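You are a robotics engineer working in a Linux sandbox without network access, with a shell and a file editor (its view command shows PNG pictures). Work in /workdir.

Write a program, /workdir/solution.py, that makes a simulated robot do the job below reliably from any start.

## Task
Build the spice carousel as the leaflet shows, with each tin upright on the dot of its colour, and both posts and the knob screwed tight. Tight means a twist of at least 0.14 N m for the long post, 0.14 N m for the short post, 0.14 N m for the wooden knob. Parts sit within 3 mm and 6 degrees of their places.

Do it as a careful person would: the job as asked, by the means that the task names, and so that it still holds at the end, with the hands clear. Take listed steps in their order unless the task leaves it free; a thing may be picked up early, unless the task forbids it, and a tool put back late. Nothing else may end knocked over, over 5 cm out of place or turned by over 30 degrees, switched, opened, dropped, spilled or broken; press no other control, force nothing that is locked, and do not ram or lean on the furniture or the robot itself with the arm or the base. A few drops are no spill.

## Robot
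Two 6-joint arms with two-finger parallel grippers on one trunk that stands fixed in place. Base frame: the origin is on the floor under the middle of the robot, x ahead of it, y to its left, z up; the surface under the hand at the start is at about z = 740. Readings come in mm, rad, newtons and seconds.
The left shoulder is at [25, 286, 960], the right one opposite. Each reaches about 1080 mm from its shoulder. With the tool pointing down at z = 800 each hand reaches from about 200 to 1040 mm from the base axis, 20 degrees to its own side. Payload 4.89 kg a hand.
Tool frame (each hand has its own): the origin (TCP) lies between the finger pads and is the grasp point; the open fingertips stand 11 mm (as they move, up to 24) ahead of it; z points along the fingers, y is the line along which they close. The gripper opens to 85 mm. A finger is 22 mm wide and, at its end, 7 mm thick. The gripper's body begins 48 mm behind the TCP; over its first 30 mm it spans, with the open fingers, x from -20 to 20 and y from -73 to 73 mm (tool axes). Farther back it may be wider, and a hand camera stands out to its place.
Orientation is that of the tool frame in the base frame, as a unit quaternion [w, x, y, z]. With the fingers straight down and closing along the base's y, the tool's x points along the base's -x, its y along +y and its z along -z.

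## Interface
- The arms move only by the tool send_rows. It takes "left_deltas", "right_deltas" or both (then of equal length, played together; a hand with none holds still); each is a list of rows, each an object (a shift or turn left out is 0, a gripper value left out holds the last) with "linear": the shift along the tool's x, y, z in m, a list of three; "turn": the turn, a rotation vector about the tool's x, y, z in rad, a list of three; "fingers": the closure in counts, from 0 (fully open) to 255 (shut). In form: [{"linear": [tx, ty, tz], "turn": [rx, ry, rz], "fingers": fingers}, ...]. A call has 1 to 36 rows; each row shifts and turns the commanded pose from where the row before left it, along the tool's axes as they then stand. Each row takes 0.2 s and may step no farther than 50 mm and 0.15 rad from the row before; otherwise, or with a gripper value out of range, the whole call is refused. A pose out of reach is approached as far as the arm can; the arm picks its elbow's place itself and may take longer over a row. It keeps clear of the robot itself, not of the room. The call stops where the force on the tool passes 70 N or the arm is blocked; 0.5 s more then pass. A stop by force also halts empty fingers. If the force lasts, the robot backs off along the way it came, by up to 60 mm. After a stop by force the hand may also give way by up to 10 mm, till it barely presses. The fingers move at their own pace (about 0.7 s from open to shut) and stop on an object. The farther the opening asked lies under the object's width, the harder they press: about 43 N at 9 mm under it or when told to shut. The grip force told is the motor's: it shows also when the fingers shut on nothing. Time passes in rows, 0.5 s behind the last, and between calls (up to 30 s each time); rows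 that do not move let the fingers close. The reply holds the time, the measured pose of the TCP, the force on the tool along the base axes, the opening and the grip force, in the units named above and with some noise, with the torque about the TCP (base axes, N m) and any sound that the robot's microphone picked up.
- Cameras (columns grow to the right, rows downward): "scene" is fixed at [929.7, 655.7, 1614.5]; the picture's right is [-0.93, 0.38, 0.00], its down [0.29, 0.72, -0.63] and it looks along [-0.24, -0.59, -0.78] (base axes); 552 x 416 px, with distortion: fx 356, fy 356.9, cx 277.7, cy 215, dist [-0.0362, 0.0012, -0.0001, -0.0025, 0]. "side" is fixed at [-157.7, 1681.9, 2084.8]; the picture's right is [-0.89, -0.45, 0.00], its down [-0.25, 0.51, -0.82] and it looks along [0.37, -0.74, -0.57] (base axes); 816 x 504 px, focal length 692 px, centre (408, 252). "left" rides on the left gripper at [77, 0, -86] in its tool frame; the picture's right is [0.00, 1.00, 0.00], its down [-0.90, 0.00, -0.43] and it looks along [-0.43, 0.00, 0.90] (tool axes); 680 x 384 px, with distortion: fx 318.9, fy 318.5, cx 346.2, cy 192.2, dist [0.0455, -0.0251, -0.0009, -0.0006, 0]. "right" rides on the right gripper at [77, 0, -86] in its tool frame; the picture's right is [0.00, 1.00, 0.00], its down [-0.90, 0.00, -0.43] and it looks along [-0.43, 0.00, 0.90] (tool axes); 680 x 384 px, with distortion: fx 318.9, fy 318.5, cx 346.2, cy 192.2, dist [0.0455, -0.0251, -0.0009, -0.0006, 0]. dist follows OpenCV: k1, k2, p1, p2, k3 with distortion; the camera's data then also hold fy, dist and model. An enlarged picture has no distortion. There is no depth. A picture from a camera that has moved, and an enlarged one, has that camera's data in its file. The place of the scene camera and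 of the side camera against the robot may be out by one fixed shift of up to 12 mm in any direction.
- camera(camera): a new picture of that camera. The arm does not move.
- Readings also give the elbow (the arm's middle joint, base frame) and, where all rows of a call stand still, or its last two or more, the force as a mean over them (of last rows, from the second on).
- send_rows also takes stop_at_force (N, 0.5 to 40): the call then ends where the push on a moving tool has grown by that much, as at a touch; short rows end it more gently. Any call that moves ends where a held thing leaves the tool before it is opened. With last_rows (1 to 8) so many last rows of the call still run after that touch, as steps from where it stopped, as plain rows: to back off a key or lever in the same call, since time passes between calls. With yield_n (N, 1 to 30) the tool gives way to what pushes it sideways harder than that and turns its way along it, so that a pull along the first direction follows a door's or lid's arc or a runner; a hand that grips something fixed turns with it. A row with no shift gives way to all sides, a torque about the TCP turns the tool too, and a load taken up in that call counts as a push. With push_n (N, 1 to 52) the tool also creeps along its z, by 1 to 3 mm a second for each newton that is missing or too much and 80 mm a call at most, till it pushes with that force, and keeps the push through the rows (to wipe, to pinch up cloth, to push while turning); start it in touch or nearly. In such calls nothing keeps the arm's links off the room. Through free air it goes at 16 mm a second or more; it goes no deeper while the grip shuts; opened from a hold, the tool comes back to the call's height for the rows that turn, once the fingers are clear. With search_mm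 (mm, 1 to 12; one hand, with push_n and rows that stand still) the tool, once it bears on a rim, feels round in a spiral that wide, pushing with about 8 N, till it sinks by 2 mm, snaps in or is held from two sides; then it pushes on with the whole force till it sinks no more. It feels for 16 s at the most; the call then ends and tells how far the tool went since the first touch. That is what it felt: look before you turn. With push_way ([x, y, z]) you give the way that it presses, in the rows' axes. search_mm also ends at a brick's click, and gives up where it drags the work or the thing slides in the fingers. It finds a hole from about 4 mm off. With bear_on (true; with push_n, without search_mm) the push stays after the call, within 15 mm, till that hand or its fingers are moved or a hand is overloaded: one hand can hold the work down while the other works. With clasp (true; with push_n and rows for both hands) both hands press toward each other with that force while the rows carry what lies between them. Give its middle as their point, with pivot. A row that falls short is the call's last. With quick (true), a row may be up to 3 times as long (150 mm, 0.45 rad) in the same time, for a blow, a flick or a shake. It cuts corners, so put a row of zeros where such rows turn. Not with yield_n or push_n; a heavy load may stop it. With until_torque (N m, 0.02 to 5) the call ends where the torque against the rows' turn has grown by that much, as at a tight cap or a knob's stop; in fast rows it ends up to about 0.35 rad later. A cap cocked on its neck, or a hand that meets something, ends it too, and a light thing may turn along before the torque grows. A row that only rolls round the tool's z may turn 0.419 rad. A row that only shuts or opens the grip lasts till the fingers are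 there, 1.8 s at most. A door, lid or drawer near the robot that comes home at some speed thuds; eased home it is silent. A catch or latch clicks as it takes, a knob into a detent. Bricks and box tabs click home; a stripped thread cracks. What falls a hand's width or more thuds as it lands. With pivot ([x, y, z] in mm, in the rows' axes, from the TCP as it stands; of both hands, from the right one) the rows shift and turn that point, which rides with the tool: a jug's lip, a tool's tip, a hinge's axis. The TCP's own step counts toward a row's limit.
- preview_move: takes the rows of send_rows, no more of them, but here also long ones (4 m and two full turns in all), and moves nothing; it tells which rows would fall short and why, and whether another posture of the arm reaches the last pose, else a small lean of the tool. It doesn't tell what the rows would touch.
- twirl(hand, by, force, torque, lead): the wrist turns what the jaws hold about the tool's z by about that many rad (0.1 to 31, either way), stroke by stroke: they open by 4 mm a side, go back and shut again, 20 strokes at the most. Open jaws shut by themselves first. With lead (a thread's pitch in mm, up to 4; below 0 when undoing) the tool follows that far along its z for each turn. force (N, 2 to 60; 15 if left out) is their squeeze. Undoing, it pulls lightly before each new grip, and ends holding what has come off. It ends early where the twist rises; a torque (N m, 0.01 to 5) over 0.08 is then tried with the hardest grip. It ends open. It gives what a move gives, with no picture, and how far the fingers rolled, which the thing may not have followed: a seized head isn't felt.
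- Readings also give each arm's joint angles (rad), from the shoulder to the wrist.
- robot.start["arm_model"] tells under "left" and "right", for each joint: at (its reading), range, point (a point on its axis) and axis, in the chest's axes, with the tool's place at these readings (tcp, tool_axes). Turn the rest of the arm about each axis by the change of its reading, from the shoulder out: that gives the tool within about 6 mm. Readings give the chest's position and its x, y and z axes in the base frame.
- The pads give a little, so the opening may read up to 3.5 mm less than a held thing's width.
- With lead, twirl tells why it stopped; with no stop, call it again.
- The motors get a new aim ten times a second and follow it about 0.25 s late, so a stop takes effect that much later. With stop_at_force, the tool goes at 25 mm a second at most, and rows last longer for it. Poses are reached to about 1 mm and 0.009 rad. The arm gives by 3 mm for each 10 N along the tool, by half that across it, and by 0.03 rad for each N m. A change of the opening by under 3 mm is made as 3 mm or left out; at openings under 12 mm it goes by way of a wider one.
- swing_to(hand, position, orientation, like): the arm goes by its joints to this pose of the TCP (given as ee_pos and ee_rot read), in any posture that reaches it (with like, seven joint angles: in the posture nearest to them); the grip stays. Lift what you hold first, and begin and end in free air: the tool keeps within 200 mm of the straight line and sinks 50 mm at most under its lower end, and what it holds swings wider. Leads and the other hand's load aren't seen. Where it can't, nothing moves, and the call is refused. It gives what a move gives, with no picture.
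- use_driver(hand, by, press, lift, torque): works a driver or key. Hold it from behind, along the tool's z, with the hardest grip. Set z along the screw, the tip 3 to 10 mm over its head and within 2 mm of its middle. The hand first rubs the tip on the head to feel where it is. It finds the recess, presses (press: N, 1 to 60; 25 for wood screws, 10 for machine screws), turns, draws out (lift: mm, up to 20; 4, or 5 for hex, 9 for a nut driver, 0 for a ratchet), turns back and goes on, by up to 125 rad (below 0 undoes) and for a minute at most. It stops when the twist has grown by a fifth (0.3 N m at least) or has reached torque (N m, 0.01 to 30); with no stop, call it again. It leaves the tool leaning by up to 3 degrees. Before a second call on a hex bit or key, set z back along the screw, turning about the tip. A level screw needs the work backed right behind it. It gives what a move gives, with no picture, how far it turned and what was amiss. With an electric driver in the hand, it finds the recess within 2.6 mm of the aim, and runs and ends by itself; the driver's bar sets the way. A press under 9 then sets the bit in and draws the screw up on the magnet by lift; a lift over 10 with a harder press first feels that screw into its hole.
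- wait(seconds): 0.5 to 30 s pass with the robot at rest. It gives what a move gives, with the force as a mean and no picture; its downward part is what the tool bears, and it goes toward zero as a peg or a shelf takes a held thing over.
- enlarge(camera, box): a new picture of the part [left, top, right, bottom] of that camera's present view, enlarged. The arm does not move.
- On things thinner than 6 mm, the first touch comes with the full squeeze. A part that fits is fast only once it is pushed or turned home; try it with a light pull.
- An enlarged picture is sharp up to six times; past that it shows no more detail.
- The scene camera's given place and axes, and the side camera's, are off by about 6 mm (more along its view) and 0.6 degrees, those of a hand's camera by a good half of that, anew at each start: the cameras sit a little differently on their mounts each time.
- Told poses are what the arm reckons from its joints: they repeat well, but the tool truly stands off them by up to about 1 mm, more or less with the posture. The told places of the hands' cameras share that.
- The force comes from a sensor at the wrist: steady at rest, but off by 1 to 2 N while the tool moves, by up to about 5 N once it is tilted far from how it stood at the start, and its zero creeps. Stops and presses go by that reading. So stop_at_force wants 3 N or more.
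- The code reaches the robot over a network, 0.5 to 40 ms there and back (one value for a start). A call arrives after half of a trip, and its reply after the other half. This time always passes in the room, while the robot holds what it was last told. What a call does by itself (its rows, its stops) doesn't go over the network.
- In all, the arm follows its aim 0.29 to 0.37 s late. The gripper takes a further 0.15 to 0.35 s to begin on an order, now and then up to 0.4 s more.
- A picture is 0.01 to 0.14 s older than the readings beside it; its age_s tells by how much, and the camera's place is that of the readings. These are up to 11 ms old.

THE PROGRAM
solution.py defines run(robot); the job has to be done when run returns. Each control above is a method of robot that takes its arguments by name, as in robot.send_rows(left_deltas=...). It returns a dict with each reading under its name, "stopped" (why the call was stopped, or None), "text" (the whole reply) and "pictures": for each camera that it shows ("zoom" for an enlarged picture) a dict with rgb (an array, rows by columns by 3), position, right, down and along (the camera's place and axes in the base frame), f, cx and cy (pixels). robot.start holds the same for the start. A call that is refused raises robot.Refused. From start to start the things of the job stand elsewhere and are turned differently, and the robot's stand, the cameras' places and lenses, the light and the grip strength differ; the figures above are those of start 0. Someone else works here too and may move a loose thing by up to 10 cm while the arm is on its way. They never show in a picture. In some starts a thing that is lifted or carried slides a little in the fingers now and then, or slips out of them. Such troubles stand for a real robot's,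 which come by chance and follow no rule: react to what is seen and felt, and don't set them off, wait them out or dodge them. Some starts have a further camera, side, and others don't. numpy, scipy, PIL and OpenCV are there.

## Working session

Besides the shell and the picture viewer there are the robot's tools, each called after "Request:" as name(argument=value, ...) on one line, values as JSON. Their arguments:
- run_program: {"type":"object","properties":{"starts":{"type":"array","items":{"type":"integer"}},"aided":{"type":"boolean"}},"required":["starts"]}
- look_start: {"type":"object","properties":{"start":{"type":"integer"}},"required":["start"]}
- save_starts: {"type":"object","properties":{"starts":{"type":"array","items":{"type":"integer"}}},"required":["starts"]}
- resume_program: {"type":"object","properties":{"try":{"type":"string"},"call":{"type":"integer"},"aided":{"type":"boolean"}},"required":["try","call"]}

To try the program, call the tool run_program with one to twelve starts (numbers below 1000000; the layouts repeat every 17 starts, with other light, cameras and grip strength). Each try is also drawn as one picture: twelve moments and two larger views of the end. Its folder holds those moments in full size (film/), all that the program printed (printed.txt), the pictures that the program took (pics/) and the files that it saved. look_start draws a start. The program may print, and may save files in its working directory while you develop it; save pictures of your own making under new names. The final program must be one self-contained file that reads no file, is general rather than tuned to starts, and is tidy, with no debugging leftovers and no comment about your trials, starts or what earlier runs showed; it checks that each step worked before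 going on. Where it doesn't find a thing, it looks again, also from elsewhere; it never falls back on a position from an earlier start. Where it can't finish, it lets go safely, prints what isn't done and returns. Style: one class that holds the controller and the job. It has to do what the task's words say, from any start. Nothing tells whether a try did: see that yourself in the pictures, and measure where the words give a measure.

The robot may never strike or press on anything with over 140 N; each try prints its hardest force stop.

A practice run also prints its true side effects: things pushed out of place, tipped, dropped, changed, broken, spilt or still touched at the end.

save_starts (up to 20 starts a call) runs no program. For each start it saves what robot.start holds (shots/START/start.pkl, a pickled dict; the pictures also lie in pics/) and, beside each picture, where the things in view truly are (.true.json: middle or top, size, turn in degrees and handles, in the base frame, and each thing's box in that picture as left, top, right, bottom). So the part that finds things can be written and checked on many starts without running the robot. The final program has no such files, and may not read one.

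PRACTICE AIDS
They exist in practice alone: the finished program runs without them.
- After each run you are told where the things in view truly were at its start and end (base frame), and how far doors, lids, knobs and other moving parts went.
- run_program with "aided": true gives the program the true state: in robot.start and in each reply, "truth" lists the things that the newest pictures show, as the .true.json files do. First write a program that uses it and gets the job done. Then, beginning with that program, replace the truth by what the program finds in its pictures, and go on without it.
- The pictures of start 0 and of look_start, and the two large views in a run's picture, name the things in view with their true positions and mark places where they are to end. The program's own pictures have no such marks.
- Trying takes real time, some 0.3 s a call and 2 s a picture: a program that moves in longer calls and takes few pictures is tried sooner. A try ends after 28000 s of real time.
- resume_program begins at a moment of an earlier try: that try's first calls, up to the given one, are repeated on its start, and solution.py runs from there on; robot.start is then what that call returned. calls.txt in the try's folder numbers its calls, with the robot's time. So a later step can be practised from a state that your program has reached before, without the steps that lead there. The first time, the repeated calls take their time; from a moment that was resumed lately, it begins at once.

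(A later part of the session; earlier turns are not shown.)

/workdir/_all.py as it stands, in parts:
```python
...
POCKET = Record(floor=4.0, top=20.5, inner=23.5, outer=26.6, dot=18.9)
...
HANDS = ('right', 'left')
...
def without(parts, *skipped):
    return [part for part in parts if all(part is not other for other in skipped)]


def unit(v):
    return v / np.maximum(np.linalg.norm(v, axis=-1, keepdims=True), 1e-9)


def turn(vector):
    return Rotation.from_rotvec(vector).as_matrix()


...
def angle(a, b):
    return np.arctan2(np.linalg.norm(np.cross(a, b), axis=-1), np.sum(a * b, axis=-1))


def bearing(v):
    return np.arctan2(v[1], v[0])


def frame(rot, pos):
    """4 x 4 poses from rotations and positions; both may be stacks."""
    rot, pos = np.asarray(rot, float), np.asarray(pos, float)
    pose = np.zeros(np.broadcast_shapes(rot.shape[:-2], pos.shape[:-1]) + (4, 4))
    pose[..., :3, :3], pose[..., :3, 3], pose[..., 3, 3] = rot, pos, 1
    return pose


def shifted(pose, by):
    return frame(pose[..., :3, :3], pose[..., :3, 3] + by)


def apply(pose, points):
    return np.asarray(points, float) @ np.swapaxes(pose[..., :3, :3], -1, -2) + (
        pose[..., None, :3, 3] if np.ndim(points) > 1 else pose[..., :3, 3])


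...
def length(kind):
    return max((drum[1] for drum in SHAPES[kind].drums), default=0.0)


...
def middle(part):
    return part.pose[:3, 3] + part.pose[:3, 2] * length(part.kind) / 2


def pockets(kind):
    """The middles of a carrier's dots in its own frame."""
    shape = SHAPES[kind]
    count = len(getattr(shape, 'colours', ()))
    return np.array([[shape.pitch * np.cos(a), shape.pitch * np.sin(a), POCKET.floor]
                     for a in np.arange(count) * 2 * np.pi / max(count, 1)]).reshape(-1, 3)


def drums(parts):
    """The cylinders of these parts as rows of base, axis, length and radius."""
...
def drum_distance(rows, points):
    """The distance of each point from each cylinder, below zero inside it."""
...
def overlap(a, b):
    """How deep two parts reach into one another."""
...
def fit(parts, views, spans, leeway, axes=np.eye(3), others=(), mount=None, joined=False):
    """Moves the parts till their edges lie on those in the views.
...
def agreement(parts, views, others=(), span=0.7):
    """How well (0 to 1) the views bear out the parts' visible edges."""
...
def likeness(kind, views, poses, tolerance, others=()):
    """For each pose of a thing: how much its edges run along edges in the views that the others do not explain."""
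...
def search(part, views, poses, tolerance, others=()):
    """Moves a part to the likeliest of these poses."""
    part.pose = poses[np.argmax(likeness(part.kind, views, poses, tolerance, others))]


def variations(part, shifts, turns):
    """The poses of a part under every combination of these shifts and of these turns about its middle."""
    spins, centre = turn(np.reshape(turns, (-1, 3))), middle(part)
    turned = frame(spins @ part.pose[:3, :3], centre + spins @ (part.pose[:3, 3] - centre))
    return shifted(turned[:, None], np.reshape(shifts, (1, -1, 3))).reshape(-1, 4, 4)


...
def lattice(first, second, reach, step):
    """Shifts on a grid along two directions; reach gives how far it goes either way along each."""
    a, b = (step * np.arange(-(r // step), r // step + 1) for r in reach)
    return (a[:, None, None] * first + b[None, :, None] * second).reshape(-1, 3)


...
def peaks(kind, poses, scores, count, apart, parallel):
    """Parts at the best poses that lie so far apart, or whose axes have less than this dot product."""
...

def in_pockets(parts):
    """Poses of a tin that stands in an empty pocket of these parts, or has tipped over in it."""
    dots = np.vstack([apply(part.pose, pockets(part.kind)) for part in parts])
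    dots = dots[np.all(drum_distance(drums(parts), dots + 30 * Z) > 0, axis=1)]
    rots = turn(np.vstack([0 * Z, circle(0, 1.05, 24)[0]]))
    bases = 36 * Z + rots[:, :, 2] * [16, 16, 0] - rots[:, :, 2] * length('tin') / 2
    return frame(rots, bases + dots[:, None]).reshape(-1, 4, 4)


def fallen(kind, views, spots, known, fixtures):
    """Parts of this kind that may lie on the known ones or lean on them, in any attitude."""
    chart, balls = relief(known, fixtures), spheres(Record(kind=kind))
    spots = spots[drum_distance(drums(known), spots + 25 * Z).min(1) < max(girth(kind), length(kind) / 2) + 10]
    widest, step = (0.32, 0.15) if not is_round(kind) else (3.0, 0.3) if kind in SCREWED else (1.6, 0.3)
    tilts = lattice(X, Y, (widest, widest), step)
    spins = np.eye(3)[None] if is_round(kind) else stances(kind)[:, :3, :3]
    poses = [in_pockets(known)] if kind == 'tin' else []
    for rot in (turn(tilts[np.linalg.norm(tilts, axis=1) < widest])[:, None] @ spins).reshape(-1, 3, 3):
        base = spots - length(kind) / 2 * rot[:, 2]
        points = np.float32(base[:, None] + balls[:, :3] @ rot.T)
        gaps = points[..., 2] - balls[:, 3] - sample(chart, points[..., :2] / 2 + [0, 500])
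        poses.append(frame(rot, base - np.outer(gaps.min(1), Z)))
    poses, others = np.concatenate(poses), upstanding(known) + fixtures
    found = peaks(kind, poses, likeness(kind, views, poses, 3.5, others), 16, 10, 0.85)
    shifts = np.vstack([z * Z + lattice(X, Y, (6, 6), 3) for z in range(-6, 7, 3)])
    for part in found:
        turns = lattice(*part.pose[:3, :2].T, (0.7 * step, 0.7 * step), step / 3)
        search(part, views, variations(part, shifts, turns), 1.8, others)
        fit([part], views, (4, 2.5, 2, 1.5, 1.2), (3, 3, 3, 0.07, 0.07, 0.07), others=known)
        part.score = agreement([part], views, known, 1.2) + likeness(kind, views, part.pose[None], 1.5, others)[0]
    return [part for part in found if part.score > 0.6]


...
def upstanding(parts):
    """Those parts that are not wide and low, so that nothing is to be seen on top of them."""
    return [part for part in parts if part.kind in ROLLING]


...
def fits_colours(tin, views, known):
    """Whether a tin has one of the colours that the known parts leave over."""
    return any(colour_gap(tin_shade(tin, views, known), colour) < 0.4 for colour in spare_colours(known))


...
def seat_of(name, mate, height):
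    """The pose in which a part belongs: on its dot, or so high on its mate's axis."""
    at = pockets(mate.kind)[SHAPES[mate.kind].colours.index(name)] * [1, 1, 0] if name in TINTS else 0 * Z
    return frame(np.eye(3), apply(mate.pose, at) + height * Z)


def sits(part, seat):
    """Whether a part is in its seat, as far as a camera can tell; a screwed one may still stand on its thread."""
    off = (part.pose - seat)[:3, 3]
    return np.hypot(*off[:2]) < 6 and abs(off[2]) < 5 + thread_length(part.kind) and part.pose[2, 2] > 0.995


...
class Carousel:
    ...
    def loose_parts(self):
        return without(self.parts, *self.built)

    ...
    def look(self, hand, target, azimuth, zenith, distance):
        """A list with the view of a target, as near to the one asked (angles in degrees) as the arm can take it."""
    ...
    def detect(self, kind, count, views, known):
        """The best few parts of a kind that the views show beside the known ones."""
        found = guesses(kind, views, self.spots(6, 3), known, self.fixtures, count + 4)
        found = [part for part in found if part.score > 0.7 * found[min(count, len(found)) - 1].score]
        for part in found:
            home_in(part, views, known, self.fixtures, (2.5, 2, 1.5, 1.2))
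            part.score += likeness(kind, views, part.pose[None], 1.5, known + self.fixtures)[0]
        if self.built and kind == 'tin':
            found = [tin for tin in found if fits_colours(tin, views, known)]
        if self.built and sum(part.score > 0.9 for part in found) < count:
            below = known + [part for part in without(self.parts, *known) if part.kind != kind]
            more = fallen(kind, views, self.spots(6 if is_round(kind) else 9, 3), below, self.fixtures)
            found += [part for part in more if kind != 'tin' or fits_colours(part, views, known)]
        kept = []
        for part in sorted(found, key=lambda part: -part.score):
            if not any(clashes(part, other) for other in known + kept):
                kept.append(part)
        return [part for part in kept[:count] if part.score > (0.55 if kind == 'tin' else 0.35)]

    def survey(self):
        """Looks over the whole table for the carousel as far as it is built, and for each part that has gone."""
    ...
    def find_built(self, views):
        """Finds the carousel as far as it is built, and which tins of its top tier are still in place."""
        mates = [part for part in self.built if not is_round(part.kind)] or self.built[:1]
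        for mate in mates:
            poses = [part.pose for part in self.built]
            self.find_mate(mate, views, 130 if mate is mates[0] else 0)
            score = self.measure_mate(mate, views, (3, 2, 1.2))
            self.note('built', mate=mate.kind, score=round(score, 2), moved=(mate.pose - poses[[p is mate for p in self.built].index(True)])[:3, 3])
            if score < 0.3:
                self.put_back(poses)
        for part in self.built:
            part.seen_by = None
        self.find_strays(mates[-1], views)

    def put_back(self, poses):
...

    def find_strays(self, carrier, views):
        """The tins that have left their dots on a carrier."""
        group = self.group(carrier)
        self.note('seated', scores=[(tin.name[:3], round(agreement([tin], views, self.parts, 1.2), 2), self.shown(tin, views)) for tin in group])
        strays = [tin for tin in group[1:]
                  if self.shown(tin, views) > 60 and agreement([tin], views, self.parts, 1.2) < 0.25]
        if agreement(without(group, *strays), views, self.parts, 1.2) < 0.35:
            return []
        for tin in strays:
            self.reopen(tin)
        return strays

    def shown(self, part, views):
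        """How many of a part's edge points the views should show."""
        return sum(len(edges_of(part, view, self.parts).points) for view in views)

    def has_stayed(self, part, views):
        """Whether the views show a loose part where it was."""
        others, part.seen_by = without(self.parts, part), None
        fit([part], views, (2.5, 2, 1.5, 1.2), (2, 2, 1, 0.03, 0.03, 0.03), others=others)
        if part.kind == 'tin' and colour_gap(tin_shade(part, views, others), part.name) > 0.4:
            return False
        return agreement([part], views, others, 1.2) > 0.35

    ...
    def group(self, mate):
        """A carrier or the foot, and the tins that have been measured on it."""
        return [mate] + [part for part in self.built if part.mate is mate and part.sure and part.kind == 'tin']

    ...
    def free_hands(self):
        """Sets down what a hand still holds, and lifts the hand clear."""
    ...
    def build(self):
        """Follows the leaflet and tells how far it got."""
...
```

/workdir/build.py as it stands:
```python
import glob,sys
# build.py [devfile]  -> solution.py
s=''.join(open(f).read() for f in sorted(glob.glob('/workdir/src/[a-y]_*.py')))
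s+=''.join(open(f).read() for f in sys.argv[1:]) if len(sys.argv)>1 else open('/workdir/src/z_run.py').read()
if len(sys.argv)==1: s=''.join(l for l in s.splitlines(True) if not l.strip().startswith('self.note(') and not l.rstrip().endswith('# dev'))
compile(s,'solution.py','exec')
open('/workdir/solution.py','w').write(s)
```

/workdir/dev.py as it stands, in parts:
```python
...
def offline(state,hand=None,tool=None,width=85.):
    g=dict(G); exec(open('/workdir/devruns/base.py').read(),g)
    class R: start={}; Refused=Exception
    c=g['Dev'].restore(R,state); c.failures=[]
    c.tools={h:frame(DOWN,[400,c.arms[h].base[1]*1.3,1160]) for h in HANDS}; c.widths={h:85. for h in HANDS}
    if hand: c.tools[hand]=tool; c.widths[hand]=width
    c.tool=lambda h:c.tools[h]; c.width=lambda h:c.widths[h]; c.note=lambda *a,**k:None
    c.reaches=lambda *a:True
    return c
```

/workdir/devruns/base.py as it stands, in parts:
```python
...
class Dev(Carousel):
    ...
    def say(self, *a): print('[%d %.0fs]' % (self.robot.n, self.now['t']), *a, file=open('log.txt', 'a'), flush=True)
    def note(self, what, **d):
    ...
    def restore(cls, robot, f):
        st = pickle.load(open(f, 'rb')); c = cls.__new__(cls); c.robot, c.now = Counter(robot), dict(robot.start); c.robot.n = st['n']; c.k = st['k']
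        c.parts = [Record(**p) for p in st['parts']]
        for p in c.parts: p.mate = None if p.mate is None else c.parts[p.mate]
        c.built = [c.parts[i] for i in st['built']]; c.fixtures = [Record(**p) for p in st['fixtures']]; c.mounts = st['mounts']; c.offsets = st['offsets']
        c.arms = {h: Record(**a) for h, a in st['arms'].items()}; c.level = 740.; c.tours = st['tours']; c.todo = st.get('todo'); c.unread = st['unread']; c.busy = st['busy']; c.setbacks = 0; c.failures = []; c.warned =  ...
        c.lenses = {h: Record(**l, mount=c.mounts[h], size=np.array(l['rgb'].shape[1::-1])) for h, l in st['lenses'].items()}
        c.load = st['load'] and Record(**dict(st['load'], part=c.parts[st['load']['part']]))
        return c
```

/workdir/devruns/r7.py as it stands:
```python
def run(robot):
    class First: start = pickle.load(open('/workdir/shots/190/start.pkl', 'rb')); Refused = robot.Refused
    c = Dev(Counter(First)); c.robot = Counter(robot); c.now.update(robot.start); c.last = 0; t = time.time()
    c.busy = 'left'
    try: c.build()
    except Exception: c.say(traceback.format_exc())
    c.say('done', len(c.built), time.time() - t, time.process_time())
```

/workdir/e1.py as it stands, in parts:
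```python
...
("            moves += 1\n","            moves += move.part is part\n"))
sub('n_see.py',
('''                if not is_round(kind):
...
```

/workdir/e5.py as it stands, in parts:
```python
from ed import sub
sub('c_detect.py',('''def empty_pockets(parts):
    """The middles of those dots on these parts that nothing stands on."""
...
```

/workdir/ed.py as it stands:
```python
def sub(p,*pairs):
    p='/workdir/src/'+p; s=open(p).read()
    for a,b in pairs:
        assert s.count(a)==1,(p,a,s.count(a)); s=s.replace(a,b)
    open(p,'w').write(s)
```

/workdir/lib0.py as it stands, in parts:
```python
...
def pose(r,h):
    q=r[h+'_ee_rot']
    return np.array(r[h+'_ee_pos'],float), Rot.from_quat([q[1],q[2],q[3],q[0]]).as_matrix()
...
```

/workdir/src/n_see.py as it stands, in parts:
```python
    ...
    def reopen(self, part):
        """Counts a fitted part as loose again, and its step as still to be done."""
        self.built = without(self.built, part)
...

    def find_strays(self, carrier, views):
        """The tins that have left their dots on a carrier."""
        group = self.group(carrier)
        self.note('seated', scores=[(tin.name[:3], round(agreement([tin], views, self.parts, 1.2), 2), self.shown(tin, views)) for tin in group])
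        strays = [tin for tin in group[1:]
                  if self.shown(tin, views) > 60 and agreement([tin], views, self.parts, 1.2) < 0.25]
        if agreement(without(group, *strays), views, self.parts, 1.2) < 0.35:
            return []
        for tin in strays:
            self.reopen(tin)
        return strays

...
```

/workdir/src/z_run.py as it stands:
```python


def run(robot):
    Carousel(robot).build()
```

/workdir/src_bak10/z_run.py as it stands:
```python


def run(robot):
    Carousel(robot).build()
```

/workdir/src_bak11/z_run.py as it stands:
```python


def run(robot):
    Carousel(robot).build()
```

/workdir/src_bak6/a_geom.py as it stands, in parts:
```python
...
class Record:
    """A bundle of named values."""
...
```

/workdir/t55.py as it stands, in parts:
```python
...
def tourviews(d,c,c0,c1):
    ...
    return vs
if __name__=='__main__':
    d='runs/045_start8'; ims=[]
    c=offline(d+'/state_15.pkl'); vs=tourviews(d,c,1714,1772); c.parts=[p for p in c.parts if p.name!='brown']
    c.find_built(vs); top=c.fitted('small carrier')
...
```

```bash
cd /workdir && python - <<'E'
from ed import sub
s=open('src/c_detect.py').read()
a=s.index('def in_pockets('); b=s.index('def fallen(')
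s=s[:a]+'''def refine(part, views, known, masked, step):
    """Takes a guess, made on a grid of tilts so far apart, to the pose that fits best, and tells how well that fits."""
    shifts = np.vstack([z * Z + lattice(X, Y, (6, 6), 3) for z in range(-6, 7, 3)])
    turns = lattice(*part.pose[:3, :2].T, (0.7 * step, 0.7 * step), step / 3)
    search(part, views, variations(part, shifts, turns), 1.8, masked)
    fit([part], views, (4, 2.5, 2, 1.5, 1.2), (3, 3, 3, 0.07, 0.07, 0.07), others=known)
    return agreement([part], views, known, 1.2)


def in_pockets(views, known):
    """Tins that stand in empty pockets of the known parts, or have tipped over in them."""
    dots = np.vstack([apply(part.pose, pockets(part.kind)) for part in known])
    tilts = lattice(X, Y, (1.1, 1.1), 0.13)
    rots = turn(tilts[np.linalg.norm(tilts, axis=1) < 1.15])
    axes, half, found = rots[:, :, 2], length('tin') / 2, []
    poses = frame(rots, [out * unit(axes * [1, 1, 0]) + (half + out / 4) * Z - half * axes for out in (0, 6, 13)])
    for dot in dots[np.all(drum_distance(drums(known), dots + 30 * Z) > 0, axis=1)]:
        beside = [part for part in upstanding(known) if 0 < middle(part)[2] - dot[2] < 60]
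        ways = shifted(poses.reshape(-1, 4, 4), dot)
        for tin in peaks('tin', ways, likeness('tin', views, ways, 2.5, beside), 2, 30, 0.98):
            tin.score = 2 * refine(tin, views, known, beside, 0.15)
            found.append(tin)
    return [tin for tin in found if tin.score > 0.85]


'''+s[b:]
open('src/c_detect.py','w').write(s)
sub('c_detect.py',("    poses = [in_pockets(known)] if kind == 'tin' else []\n","    poses = []\n"),
('''    shifts = np.vstack([z * Z + lattice(X, Y, (6, 6), 3) for z in range(-6, 7, 3)])
    for part in found:
        turns = lattice(*part.pose[:3, :2].T, (0.7 * step, 0.7 * step), step / 3)
        search(part, views, variations(part, shifts, turns), 1.8, others)
        fit([part], views, (4, 2.5, 2, 1.5, 1.2), (3, 3, 3, 0.07, 0.07, 0.07), others=known)
        part.score = agreement([part], views, known, 1.2) + likeness(kind, views, part.pose[None], 1.5, others)[0]
''','''    for part in found:
        part.score = refine(part, views, known, others, step)
        part.score += likeness(kind, views, part.pose[None], 1.5, others)[0]
'''))
sub('n_see.py',('''            found += [part for part in more if kind != 'tin' or fits_colours(part, views, known)]
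''','''            if kind == 'tin':
                more = [tin for tin in more + in_pockets(views, below) if fits_colours(tin, views, known)]
            found += more
'''),
('''        strays = [tin for tin in group[1:]
                  if self.shown(tin, views) > 60 and agreement([tin], views, self.parts, 1.2) < 0.25]
''','''        strays = [tin for tin in group[1:] if self.shown(tin, views) > 60 and not self.stands(tin, views)]
'''),
('''    def find_strays(self''','''    def stands(self, tin, views):
        """Whether the views show a fitted tin upright on its dot."""
        others, copy = without(self.parts, tin), Record(kind='tin', pose=tin.pose)
        fit([copy], views, (4, 2.5, 2, 1.2), (2, 2, 2, 0.05, 0.05, 0.05), others=others)
        self.note('stands', name=tin.name, score=round(agreement([copy], views, others, 1.2), 2), tilt=round(np.degrees(angle(copy.pose[:3, 2], Z)), 1), off=(copy.pose - seat_of(tin.name, tin.mate, POCKET.floor))[:3, 3])
        return agreement([copy], views, others, 1.2) > 0.35 and sits(copy, seat_of(tin.name, tin.mate, POCKET.floor))

    def find_strays(self'''),
('''        """Finds the carousel as far as it is built, and which tins of its top tier are still in place."""''','''        """Finds the carousel as far as it is built, adds views of its top tier, and checks the tins there."""'''),
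('''        self.find_strays(mates[-1], views)
''','''        top = middle(mates[-1]) + 30 * Z
        for hand, aside in product(HANDS[::-1], (-50, 50)):
            views += self.look(hand, top, np.degrees(bearing(top - self.arms[hand].base)) + aside, 25, 330)
        self.find_strays(mates[-1], views)
'''))
E
cat > t57.py <<'E'
from t55 import *
import time
d='runs/045_start8'
for c0,c1 in ((1714,1772),(1776,1832),(1836,1892)):
    c=offline(d+'/state_15.pkl'); vs=tourviews(d,c,c0,c1); c.parts=[p for p in c.parts if p.name!='brown']; c.look=lambda *a:[]
    c.note=lambda w,**k:print('  ',w,k) if w=='stands' else 0
    c.find_built(vs); known=c.built+[p for p in c.loose_parts() if c.has_stayed(p,vs)]
    src=open('_all.py').read(); src=src[src.index('def in_pockets('):src.index('def fallen(')].replace('> 0.85','> 0'); g=dict(G); exec(src,g)
    t=time.time(); f=g['in_pockets'](vs,known); print(time.time()-t,[p.name for p in known if p.kind=='tin'])
    for p in f: print('   ',round(p.score,2),middle(p).round(),'tilt %.0f'%np.degrees(angle(p.pose[:3,2],Z)),fits_colours(p,vs,known),[round(overlap(p,o)) for o in known if overlap(p,o)>3])
E
export OMP_NUM_THREADS=1 OPENBLAS_NUM_THREADS=1; python build.py; python lint.py; python t57.py
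```

```text
shadow .Carousel.tour aside
shadow .Carousel.find_built aside
shadow .Carousel.find_lid aside
shadow .Carousel.layings aside
   stands {'name': 'beige', 'score': 0.32, 'tilt': np.float64(6.9), 'off': array([-2.3,  5.1, -3.9])}
   stands {'name': 'grey', 'score': 0.6, 'tilt': np.float64(1.8), 'off': array([ 1.42,  0.66, -1.17])}Traceback (most recent call last):
  File "/workdir/t57.py", line 7, in <module>
    c.find_built(vs); known=c.built+[p for p in c.loose_parts() if c.has_stayed(p,vs)]
    ~~~~~~~~~~~~^^^^
  File "/workdir/_all.py", line 1383, in find_built
    self.find_strays(mates[-1], views)
    ~~~~~~~~~~~~~~~~^^^^^^^^^^^^^^^^^^
  File "/workdir/_all.py", line 1410, in find_strays
    self.reopen(tin)
    ~~~~~~~~~~~^^^^^
  File "/workdir/_all.py", line 1393, in reopen
    self.todo = sorted({*self.todo, part.step}, key=STEPS.index)
                       ^^^^^^^^^^^^^^^^^^^^^^^
TypeError: unhashable type: 'list'
```

```bash
cd /workdir && python - <<'E'
from ed import sub
s=open('devruns/base.py').read()
s=s.replace("for p in c.parts: p.mate = None if p.mate is None else c.parts[p.mate]","for p in c.parts: p.mate = None if p.mate is None else c.parts[p.mate]; p.step = tuple(p.step) if getattr(p, 'step', None) else None")
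open('devruns/base.py','w').write(s)
sub('n_see.py',('''            self.reopen(tin)
        return strays''','''            self.reopen(tin)
        self.parts = without(self.parts, *strays)
        return strays'''),('"""The tins that have left their dots on a carrier."""','"""The tins that have left their dots on a carrier; they have to be found and fitted anew."""'))
E
export OMP_NUM_THREADS=1 OPENBLAS_NUM_THREADS=1; python t57.py
```

```text
   stands {'name': 'beige', 'score': 0.32, 'tilt': np.float64(6.9), 'off': array([-2.3,  5.1, -3.9])}
   stands {'name': 'grey', 'score': 0.6, 'tilt': np.float64(1.8), 'off': array([ 1.42,  0.66, -1.17])}
2.271944522857666 ['white', 'purple', 'orange', 'blue', 'green', 'yellow', 'red', 'grey', 'teal', 'pink']
    1.22 [587.  56. 935.] tilt 27 True [11]
    0.69 [585.  56. 935.] tilt 16 True [11]
    0.62 [513.  46. 937.] tilt 14 False [11]
    0.58 [518.  37. 931.] tilt 7 False [14]
    0.64 [520. -33. 934.] tilt 32 False [14]
    0.53 [536. -31. 940.] tilt 16 True [11]
    1.53 [594. -39. 930.] tilt 3 True [10]
    1.53 [594. -39. 930.] tilt 3 True [10]
   stands {'name': 'beige', 'score': 0.36, 'tilt': np.float64(7.8), 'off': array([-2.53,  2.67, -3.55])}
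   stands {'name': 'grey', 'score': 0.61, 'tilt': np.float64(2.4), 'off': array([ 1.37,  0.83, -1.57])}
2.324921131134033 ['white', 'purple', 'orange', 'blue', 'green', 'yellow', 'red', 'grey', 'teal', 'pink']
    1.45 [586.  56. 935.] tilt 26 False [11]
    1.44 [586.  56. 935.] tilt 26 False [11]
    0.54 [517.  36. 931.] tilt 3 False [14]
    0.48 [515.  35. 929.] tilt 10 False [15]
    0.57 [521. -28. 932.] tilt 5 False [13]
    0.52 [524. -18. 928.] tilt 31 False [14]
    1.39 [595. -39. 929.] tilt 2 True [11]
    1.2 [595. -39. 932.] tilt 3 True [9]
   stands {'name': 'beige', 'score': 0.32, 'tilt': np.float64(7.4), 'off': array([-2.21,  0.53, -4.92])}
   stands {'name': 'grey', 'score': 0.58, 'tilt': np.float64(2.0), 'off': array([ 1.5 ,  0.71, -1.67])}
2.3408758640289307 ['white', 'purple', 'orange', 'blue', 'green', 'yellow', 'red', 'grey', 'teal', 'pink']
    1.27 [587.  55. 936.] tilt 26 False [11]
    1.04 [584.  56. 938.] tilt 21 False [11]
    0.63 [514.  23. 932.] tilt 35 False [13]
    0.59 [510.  46. 929.] tilt 44 False [13]
    0.53 [536. -39. 930.] tilt 37 False [13]
    0.53 [534. -26. 941.] tilt 12 False [11]
    1.42 [594. -38. 930.] tilt 2 True [11]
    0.99 [595. -38. 942.] tilt 4 True [5]
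```

```bash
cd /workdir && cat > devruns/r11.py <<'E'
def run(robot):
    c = Dev.restore(robot, '/workdir/runs/045_start8/state_15.pkl'); t = time.time()
    c.parts = [p for p in c.parts if p.name != 'brown']; c.busy = 'right'
    try:
        c.free_hands(); c.survey(); c.build()
    except Exception: c.say(traceback.format_exc()[-600:])
    c.say('done', len(c.built), time.time() - t, time.process_time())
E
python - <<'E'
import pickle
st=open('/workdir/runs/045_start8/state_15.pkl','rb').read()
import base64,zlib
s=open('/workdir/devruns/r11.py').read()
s="import base64,zlib\nSTATE=%r\n"%base64.b64encode(zlib.compress(st)).decode()+s.replace("    c = Dev.restore(robot, '/workdir/runs/045_start8/state_15.pkl')","    open('st.pkl','wb').write(zlib.decompress(base64.b64decode(STATE))); c = Dev.restore(robot, 'st.pkl')")
print(len(s))
E
grep -l restore devruns/*.py | head; grep -h "restore" devruns/r5.py devruns/r7.py | head -3; python build.py devruns/base.py devruns/r11.py
```

```text
1450769
devruns/base.py
devruns/r11.py
devruns/r2.py
devruns/r5.py
devruns/r6.py
    c = Dev.restore(robot, '/workdir/runs/024_start137/state_11.pkl'); h = 'left'
```

Request:
resume_program(try="045_start8", call=1714)

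```text
start 8: the program ran to its end; ended at 4073 s after 447 calls; force stops 0; side effects: none; picture: runs/046_start8/film.png
truly, at the start (base frame, mm): carousel foot middle [570.0, 9.0, 775.0], turned -137.0 degrees; bearing ring middle [674.0, 214.0, 755.0], turned -22.0 degrees; red spice tin middle [414.0, -253.0, 762.0], turned 89.0 degrees; yellow spice tin middle [508.0, -169.0, 784.0], turned -90.0 degrees; green spice tin middle [656.0, -169.0, 784.0], turned -90.0 degrees; blue spice tin middle [310.0, -254.0, 775.0], turned 95.0 degrees; orange spice tin middle [763.0, -251.0, 784.0], turned -94.0 degrees; purple spice tin middle [692.0, -235.0, 784.0], turned 178.0 degrees; white spice tin middle [582.0, -391.0, 784.0], turned -90.0 degrees; large carrier middle [686.0, 378.0, 762.0], turned -90.0 degrees; bearing ring middle [382.0, 219.0, 746.0], turned -42.0 degrees; pink spice tin middle [582.0, -317.0, 784.0], turned -90.0 degrees; teal spice tin middle [586.0, -146.0, 784.0], turned -91.0 degrees; brown spice tin middle [513.0, -361.0, 784.0], turned -18.0 degrees; grey spice tin middle [582.0, -243.0, 784.0], turned -90.0 degrees; beige spice tin middle [666.0, -417.0, 784.0], turned 148.0 degrees
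truly, at the end (base frame, mm): carousel foot middle [570.0, 9.0, 775.0], turned -138.0 degrees; bearing ring middle [570.0, 9.0, 764.0], turned -35.0 degrees; red spice tin middle [512.0, 57.0, 809.0], turned 153.0 degrees; yellow spice tin middle [498.0, -8.0, 809.0], turned -135.0 degrees; green spice tin middle [538.0, -58.0, 809.0], turned -81.0 degrees; blue spice tin middle [602.0, -58.0, 809.0], turned 155.0 degrees; orange spice tin middle [644.0, -7.0, 809.0], turned -150.0 degrees; purple spice tin middle [629.0, 56.0, 809.0], turned -154.0 degrees; white spice tin middle [571.0, 84.0, 809.0], turned 7.0 degrees; large carrier middle [570.0, 9.0, 783.0], turned -129.0 degrees; bearing ring middle [570.0, 9.0, 886.0], turned -65.0 degrees; pink spice tin middle [522.0, 37.0, 931.0], turned -123.0 degrees; teal spice tin middle [530.0, -28.0, 931.0], turned -127.0 degrees; brown spice tin middle [592.0, -42.0, 931.0], turned 95.0 degrees; grey spice tin middle [625.0, 14.0, 931.0], turned -159.0 degrees; beige spice tin middle [581.0, 62.0, 931.0], turned -145.0 degrees
The knob is tight at 0.21 N m.
The carousel is built, and both posts and the knob are tight.
```

```bash
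cd /workdir && python build.py && python lint.py; wc -l solution.py; awk 'length>120' solution.py; grep -c "self.note" solution.py; cp solution.py final_d.py; rm -rf src_bak12; cp -r src src_bak12
```

```text
shadow .Carousel.tour aside
shadow .Carousel.find_built aside
shadow .Carousel.find_lid aside
shadow .Carousel.layings aside
1976 solution.py
0
```

Request:
run_program(starts=[212,213,214,215], aided=false)

```text
start 212: the program ran to its end; ended at 2445 s after 1147 calls; force stops 0; side effects: none; picture: runs/047_start212/film.png
truly, at the start (base frame, mm): carousel foot middle [570.0, 9.0, 775.0], turned -137.0 degrees; bearing ring middle [674.0, 214.0, 755.0], turned -22.0 degrees; red spice tin middle [414.0, -252.0, 762.0], turned 89.0 degrees; yellow spice tin middle [508.0, -169.0, 784.0], turned -90.0 degrees; green spice tin middle [656.0, -169.0, 784.0], turned -90.0 degrees; blue spice tin middle [310.0, -254.0, 775.0], turned 95.0 degrees; orange spice tin middle [763.0, -251.0, 784.0], turned -94.0 degrees; purple spice tin middle [692.0, -235.0, 784.0], turned 178.0 degrees; white spice tin middle [582.0, -391.0, 784.0], turned -90.0 degrees; large carrier middle [686.0, 378.0, 762.0], turned -90.0 degrees; bearing ring middle [382.0, 219.0, 746.0], turned -42.0 degrees; pink spice tin middle [582.0, -317.0, 784.0], turned -90.0 degrees; teal spice tin middle [586.0, -146.0, 784.0], turned -91.0 degrees; brown spice tin middle [513.0, -361.0, 784.0], turned -18.0 degrees; grey spice tin middle [582.0, -243.0, 784.0], turned -90.0 degrees; beige spice tin middle [666.0, -417.0, 784.0], turned 148.0 degrees
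truly, at the end (base frame, mm): carousel foot middle [570.0, 9.0, 775.0], turned -138.0 degrees; bearing ring middle [570.0, 10.0, 764.0], turned -41.0 degrees; red spice tin middle [512.0, 58.0, 809.0], turned 9.0 degrees; yellow spice tin middle [497.0, -6.0, 809.0], turned -135.0 degrees; green spice tin middle [537.0, -57.0, 809.0], turned -82.0 degrees; blue spice tin middle [601.0, -58.0, 809.0], turned 157.0 degrees; orange spice tin middle [643.0, -8.0, 809.0], turned -149.0 degrees; purple spice tin middle [630.0, 55.0, 809.0], turned -154.0 degrees; white spice tin middle [572.0, 85.0, 809.0], turned 9.0 degrees; large carrier middle [570.0, 9.0, 783.0], turned -130.0 degrees; bearing ring middle [570.0, 9.0, 886.0], turned -60.0 degrees; pink spice tin middle [521.0, 34.0, 931.0], turned -117.0 degrees; teal spice tin middle [532.0, -29.0, 931.0], turned -127.0 degrees; brown spice tin middle [595.0, -38.0, 931.0], turned 82.0 degrees; grey spice tin middle [624.0, 19.0, 931.0], turned -159.0 degrees; beige spice tin middle [578.0, 65.0, 931.0], turned -139.0 degrees
The long post is tight at 0.21 N m.
The short post is tight at 0.21 N m.
The knob is tight at 0.21 N m.
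The carousel is built, and both posts and the knob are tight.

start 213: the program ran to its end; ended at 2514 s after 1181 calls; force stops 0; side effects: none; picture: runs/047_start213/film.png
truly, at the start (base frame, mm): carousel foot middle [663.0, 153.0, 775.0], turned 155.0 degrees; bearing ring middle [814.0, 361.0, 755.0], turned -104.0 degrees; red spice tin middle [608.0, -93.0, 784.0], turned -90.0 degrees; yellow spice tin middle [608.0, -19.0, 784.0], turned -90.0 degrees; green spice tin middle [756.0, -19.0, 784.0], turned -90.0 degrees; blue spice tin middle [517.0, -37.0, 775.0], turned 129.0 degrees; orange spice tin middle [676.0, -169.0, 784.0], turned -70.0 degrees; purple spice tin middle [852.0, -337.0, 762.0], turned 5.0 degrees; white spice tin middle [679.0, -69.0, 784.0], turned 139.0 degrees; large carrier middle [786.0, 528.0, 762.0], turned -90.0 degrees; bearing ring middle [401.0, 448.0, 746.0], turned -40.0 degrees; pink spice tin middle [757.0, -92.0, 784.0], turned -159.0 degrees; teal spice tin middle [691.0, 9.0, 784.0], turned 7.0 degrees; brown spice tin middle [499.0, -239.0, 762.0], turned -80.0 degrees; grey spice tin middle [607.0, -354.0, 762.0], turned -177.0 degrees; beige spice tin middle [773.0, -233.0, 784.0], turned -150.0 degrees
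truly, at the end (base frame, mm): carousel foot middle [663.0, 153.0, 775.0], turned 155.0 degrees; bearing ring middle [663.0, 153.0, 764.0], turned -123.0 degrees; red spice tin middle [599.0, 194.0, 809.0], turned -18.0 degrees; yellow spice tin middle [592.0, 128.0, 809.0], turned -162.0 degrees; green spice tin middle [639.0, 83.0, 809.0], turned -10.0 degrees; blue spice tin middle [702.0, 90.0, 809.0], turned 180.0 degrees; orange spice tin middle [738.0, 145.0, 809.0], turned -108.0 degrees; purple spice tin middle [717.0, 207.0, 809.0], turned -27.0 degrees; white spice tin middle [654.0, 229.0, 809.0], turned 166.0 degrees; large carrier middle [663.0, 153.0, 783.0], turned -122.0 degrees; bearing ring middle [663.0, 153.0, 886.0], turned -77.0 degrees; pink spice tin middle [607.0, 163.0, 931.0], turned -6.0 degrees; teal spice tin middle [638.0, 106.0, 931.0], turned -29.0 degrees; brown spice tin middle [701.0, 114.0, 931.0], turned 99.0 degrees; grey spice tin middle [713.0, 178.0, 931.0], turned -161.0 degrees; beige spice tin middle [654.0, 208.0, 931.0], turned -68.0 degrees
The long post is tight at 0.22 N m.
Setback with the purple tin: the beige tin has been moved.
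The short post is tight at 0.21 N m.
The knob is tight at 0.21 N m.
The carousel is built, and both posts and the knob are tight.

start 214: the program ran to its end; ended at 2493 s after 1187 calls; force stops 0; side effects: none; picture: runs/047_start214/film.png
truly, at the start (base frame, mm): carousel foot middle [656.0, 113.0, 775.0], turned -3.0 degrees; bearing ring middle [838.0, 305.0, 755.0], turned -90.0 degrees; red spice tin middle [611.0, -223.0, 784.0], turned -9.0 degrees; yellow spice tin middle [608.0, -69.0, 784.0], turned -90.0 degrees; green spice tin middle [745.0, -62.0, 784.0], turned -75.0 degrees; blue spice tin middle [505.0, -121.0, 775.0], turned 25.0 degrees; orange spice tin middle [793.0, -216.0, 784.0], turned -81.0 degrees; purple spice tin middle [821.0, -142.0, 784.0], turned 89.0 degrees; white spice tin middle [709.0, -392.0, 762.0], turned 3.0 degrees; large carrier middle [868.0, 480.0, 762.0], turned 0.0 degrees; bearing ring middle [503.0, 410.0, 746.0], turned -1.0 degrees; pink spice tin middle [682.0, -217.0, 784.0], turned -90.0 degrees; teal spice tin middle [682.0, -69.0, 784.0], turned -90.0 degrees; brown spice tin middle [603.0, -154.0, 784.0], turned 170.0 degrees; grey spice tin middle [682.0, -143.0, 784.0], turned -90.0 degrees; beige spice tin middle [784.0, -298.0, 784.0], turned -159.0 degrees
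truly, at the end (base frame, mm): carousel foot middle [656.0, 113.0, 775.0], turned -3.0 degrees; bearing ring middle [655.0, 113.0, 764.0], turned -108.0 degrees; red spice tin middle [618.0, 47.0, 809.0], turned -18.0 degrees; yellow spice tin middle [683.0, 43.0, 809.0], turned -54.0 degrees; green spice tin middle [727.0, 90.0, 809.0], turned 24.0 degrees; blue spice tin middle [719.0, 154.0, 809.0], turned -2.0 degrees; orange spice tin middle [663.0, 187.0, 809.0], turned -72.0 degrees; purple spice tin middle [602.0, 163.0, 809.0], turned -101.0 degrees; white spice tin middle [582.0, 102.0, 809.0], turned 133.0 degrees; large carrier middle [656.0, 112.0, 783.0], turned -31.0 degrees; bearing ring middle [656.0, 112.0, 886.0], turned -35.0 degrees; pink spice tin middle [604.0, 129.0, 931.0], turned -117.0 degrees; teal spice tin middle [624.0, 68.0, 931.0], turned -81.0 degrees; brown spice tin middle [688.0, 69.0, 931.0], turned -101.0 degrees; grey spice tin middle [708.0, 130.0, 931.0], turned -151.0 degrees; beige spice tin middle [655.0, 168.0, 931.0], turned -85.0 degrees
The long post is tight at 0.21 N m.
Setback with the purple tin: the purple tin is not where it was seen.
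The short post is tight at 0.20 N m.
The knob is tight at 0.21 N m.
The carousel is built, and both posts and the knob are tight.

start 215: the program ran to its end; ended at 2295 s after 1057 calls; force stops 0; side effects: none; picture: runs/047_start215/film.png
truly, at the start (base frame, mm): carousel foot middle [686.0, 147.0, 775.0], turned 83.0 degrees; bearing ring middle [784.0, 332.0, 755.0], turned 28.0 degrees; red spice tin middle [451.0, -146.0, 775.0], turned 149.0 degrees; yellow spice tin middle [608.0, -19.0, 784.0], turned -90.0 degrees; green spice tin middle [756.0, -19.0, 784.0], turned -90.0 degrees; blue spice tin middle [618.0, -217.0, 784.0], turned -160.0 degrees; orange spice tin middle [804.0, -163.0, 784.0], turned -177.0 degrees; purple spice tin middle [756.0, -93.0, 784.0], turned -90.0 degrees; white spice tin middle [682.0, -241.0, 784.0], turned -90.0 degrees; large carrier middle [783.0, 525.0, 762.0], turned -90.0 degrees; bearing ring middle [464.0, 533.0, 746.0], turned 151.0 degrees; pink spice tin middle [682.0, -167.0, 784.0], turned -90.0 degrees; teal spice tin middle [682.0, -19.0, 784.0], turned -90.0 degrees; brown spice tin middle [474.0, -65.0, 775.0], turned 55.0 degrees; grey spice tin middle [663.0, -94.0, 784.0], turned 163.0 degrees; beige spice tin middle [804.0, -350.0, 762.0], turned -5.0 degrees
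truly, at the end (base frame, mm): carousel foot middle [686.0, 147.0, 775.0], turned 83.0 degrees; bearing ring middle [687.0, 148.0, 764.0], turned 18.0 degrees; red spice tin middle [621.0, 186.0, 809.0], turned 113.0 degrees; yellow spice tin middle [617.0, 120.0, 809.0], turned -81.0 degrees; green spice tin middle [664.0, 77.0, 809.0], turned -36.0 degrees; blue spice tin middle [729.0, 84.0, 809.0], turned 108.0 degrees; orange spice tin middle [761.0, 141.0, 809.0], turned -36.0 degrees; purple spice tin middle [739.0, 203.0, 809.0], turned -35.0 degrees; white spice tin middle [677.0, 222.0, 809.0], turned 18.0 degrees; large carrier middle [686.0, 147.0, 783.0], turned -121.0 degrees; bearing ring middle [686.0, 147.0, 886.0], turned 104.0 degrees; pink spice tin middle [633.0, 160.0, 931.0], turned -108.0 degrees; teal spice tin middle [658.0, 102.0, 931.0], turned -108.0 degrees; brown spice tin middle [724.0, 106.0, 931.0], turned 18.0 degrees; grey spice tin middle [737.0, 169.0, 931.0], turned -135.0 degrees; beige spice tin middle [682.0, 201.0, 931.0], turned 5.0 degrees
The long post is tight at 0.20 N m.
The short post is tight at 0.21 N m.
The knob is tight at 0.21 N m.
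The carousel is built, and both posts and the knob are tight.
```

```bash
cd /workdir && cmp solution.py final_d.py && echo same && wc -l solution.py && ls
```

```text
same
1976 solution.py
_all.py
alltruth.txt
build.py
c_detect_old.txt
chk.py
crops.py
dev.py
devruns
dims.py
dump.py
e1.py
e2.py
e3.py
e4.py
e5.py
ed.py
final_a.py
final_b.py
final_c.py
final_d.py
lib0.py
lint.py
m1.png
m2.png
m_beige.png
m_grey.png
m_red.png
mont.py
offs.py
pics
runs
shots
solution.py
src
src_bak10
src_bak11
src_bak12
src_bak6
src_bak7
src_bak8
src_bak9
start0
summ.sh
sv
t1.py
t10.py
t11.py
t12.py
t13.py
t14.py
t15.py
t16.py
t17.py
t18.py
t19.py
t2.py
t20.py
t21.py
t22.py
t23.py
t24.py
t25.py
t26.py
t27.py
t28.py
t29.py
t3.py
t30.py
t31.py
t32.py
t33.py
t34.py
t35.py
t36.py
t37.py
t38.py
t39.py
t4.py
t40.py
t41.py
t42.py
t43.py
t44.py
t45.py
t46.py
t47.py
t48.py
t49.py
t5.py
t50.py
t51.py
t52.py
t53.py
t54.py
t55.py
t56.py
t57.py
t6.py
t7.py
t8.py
t9.py
```

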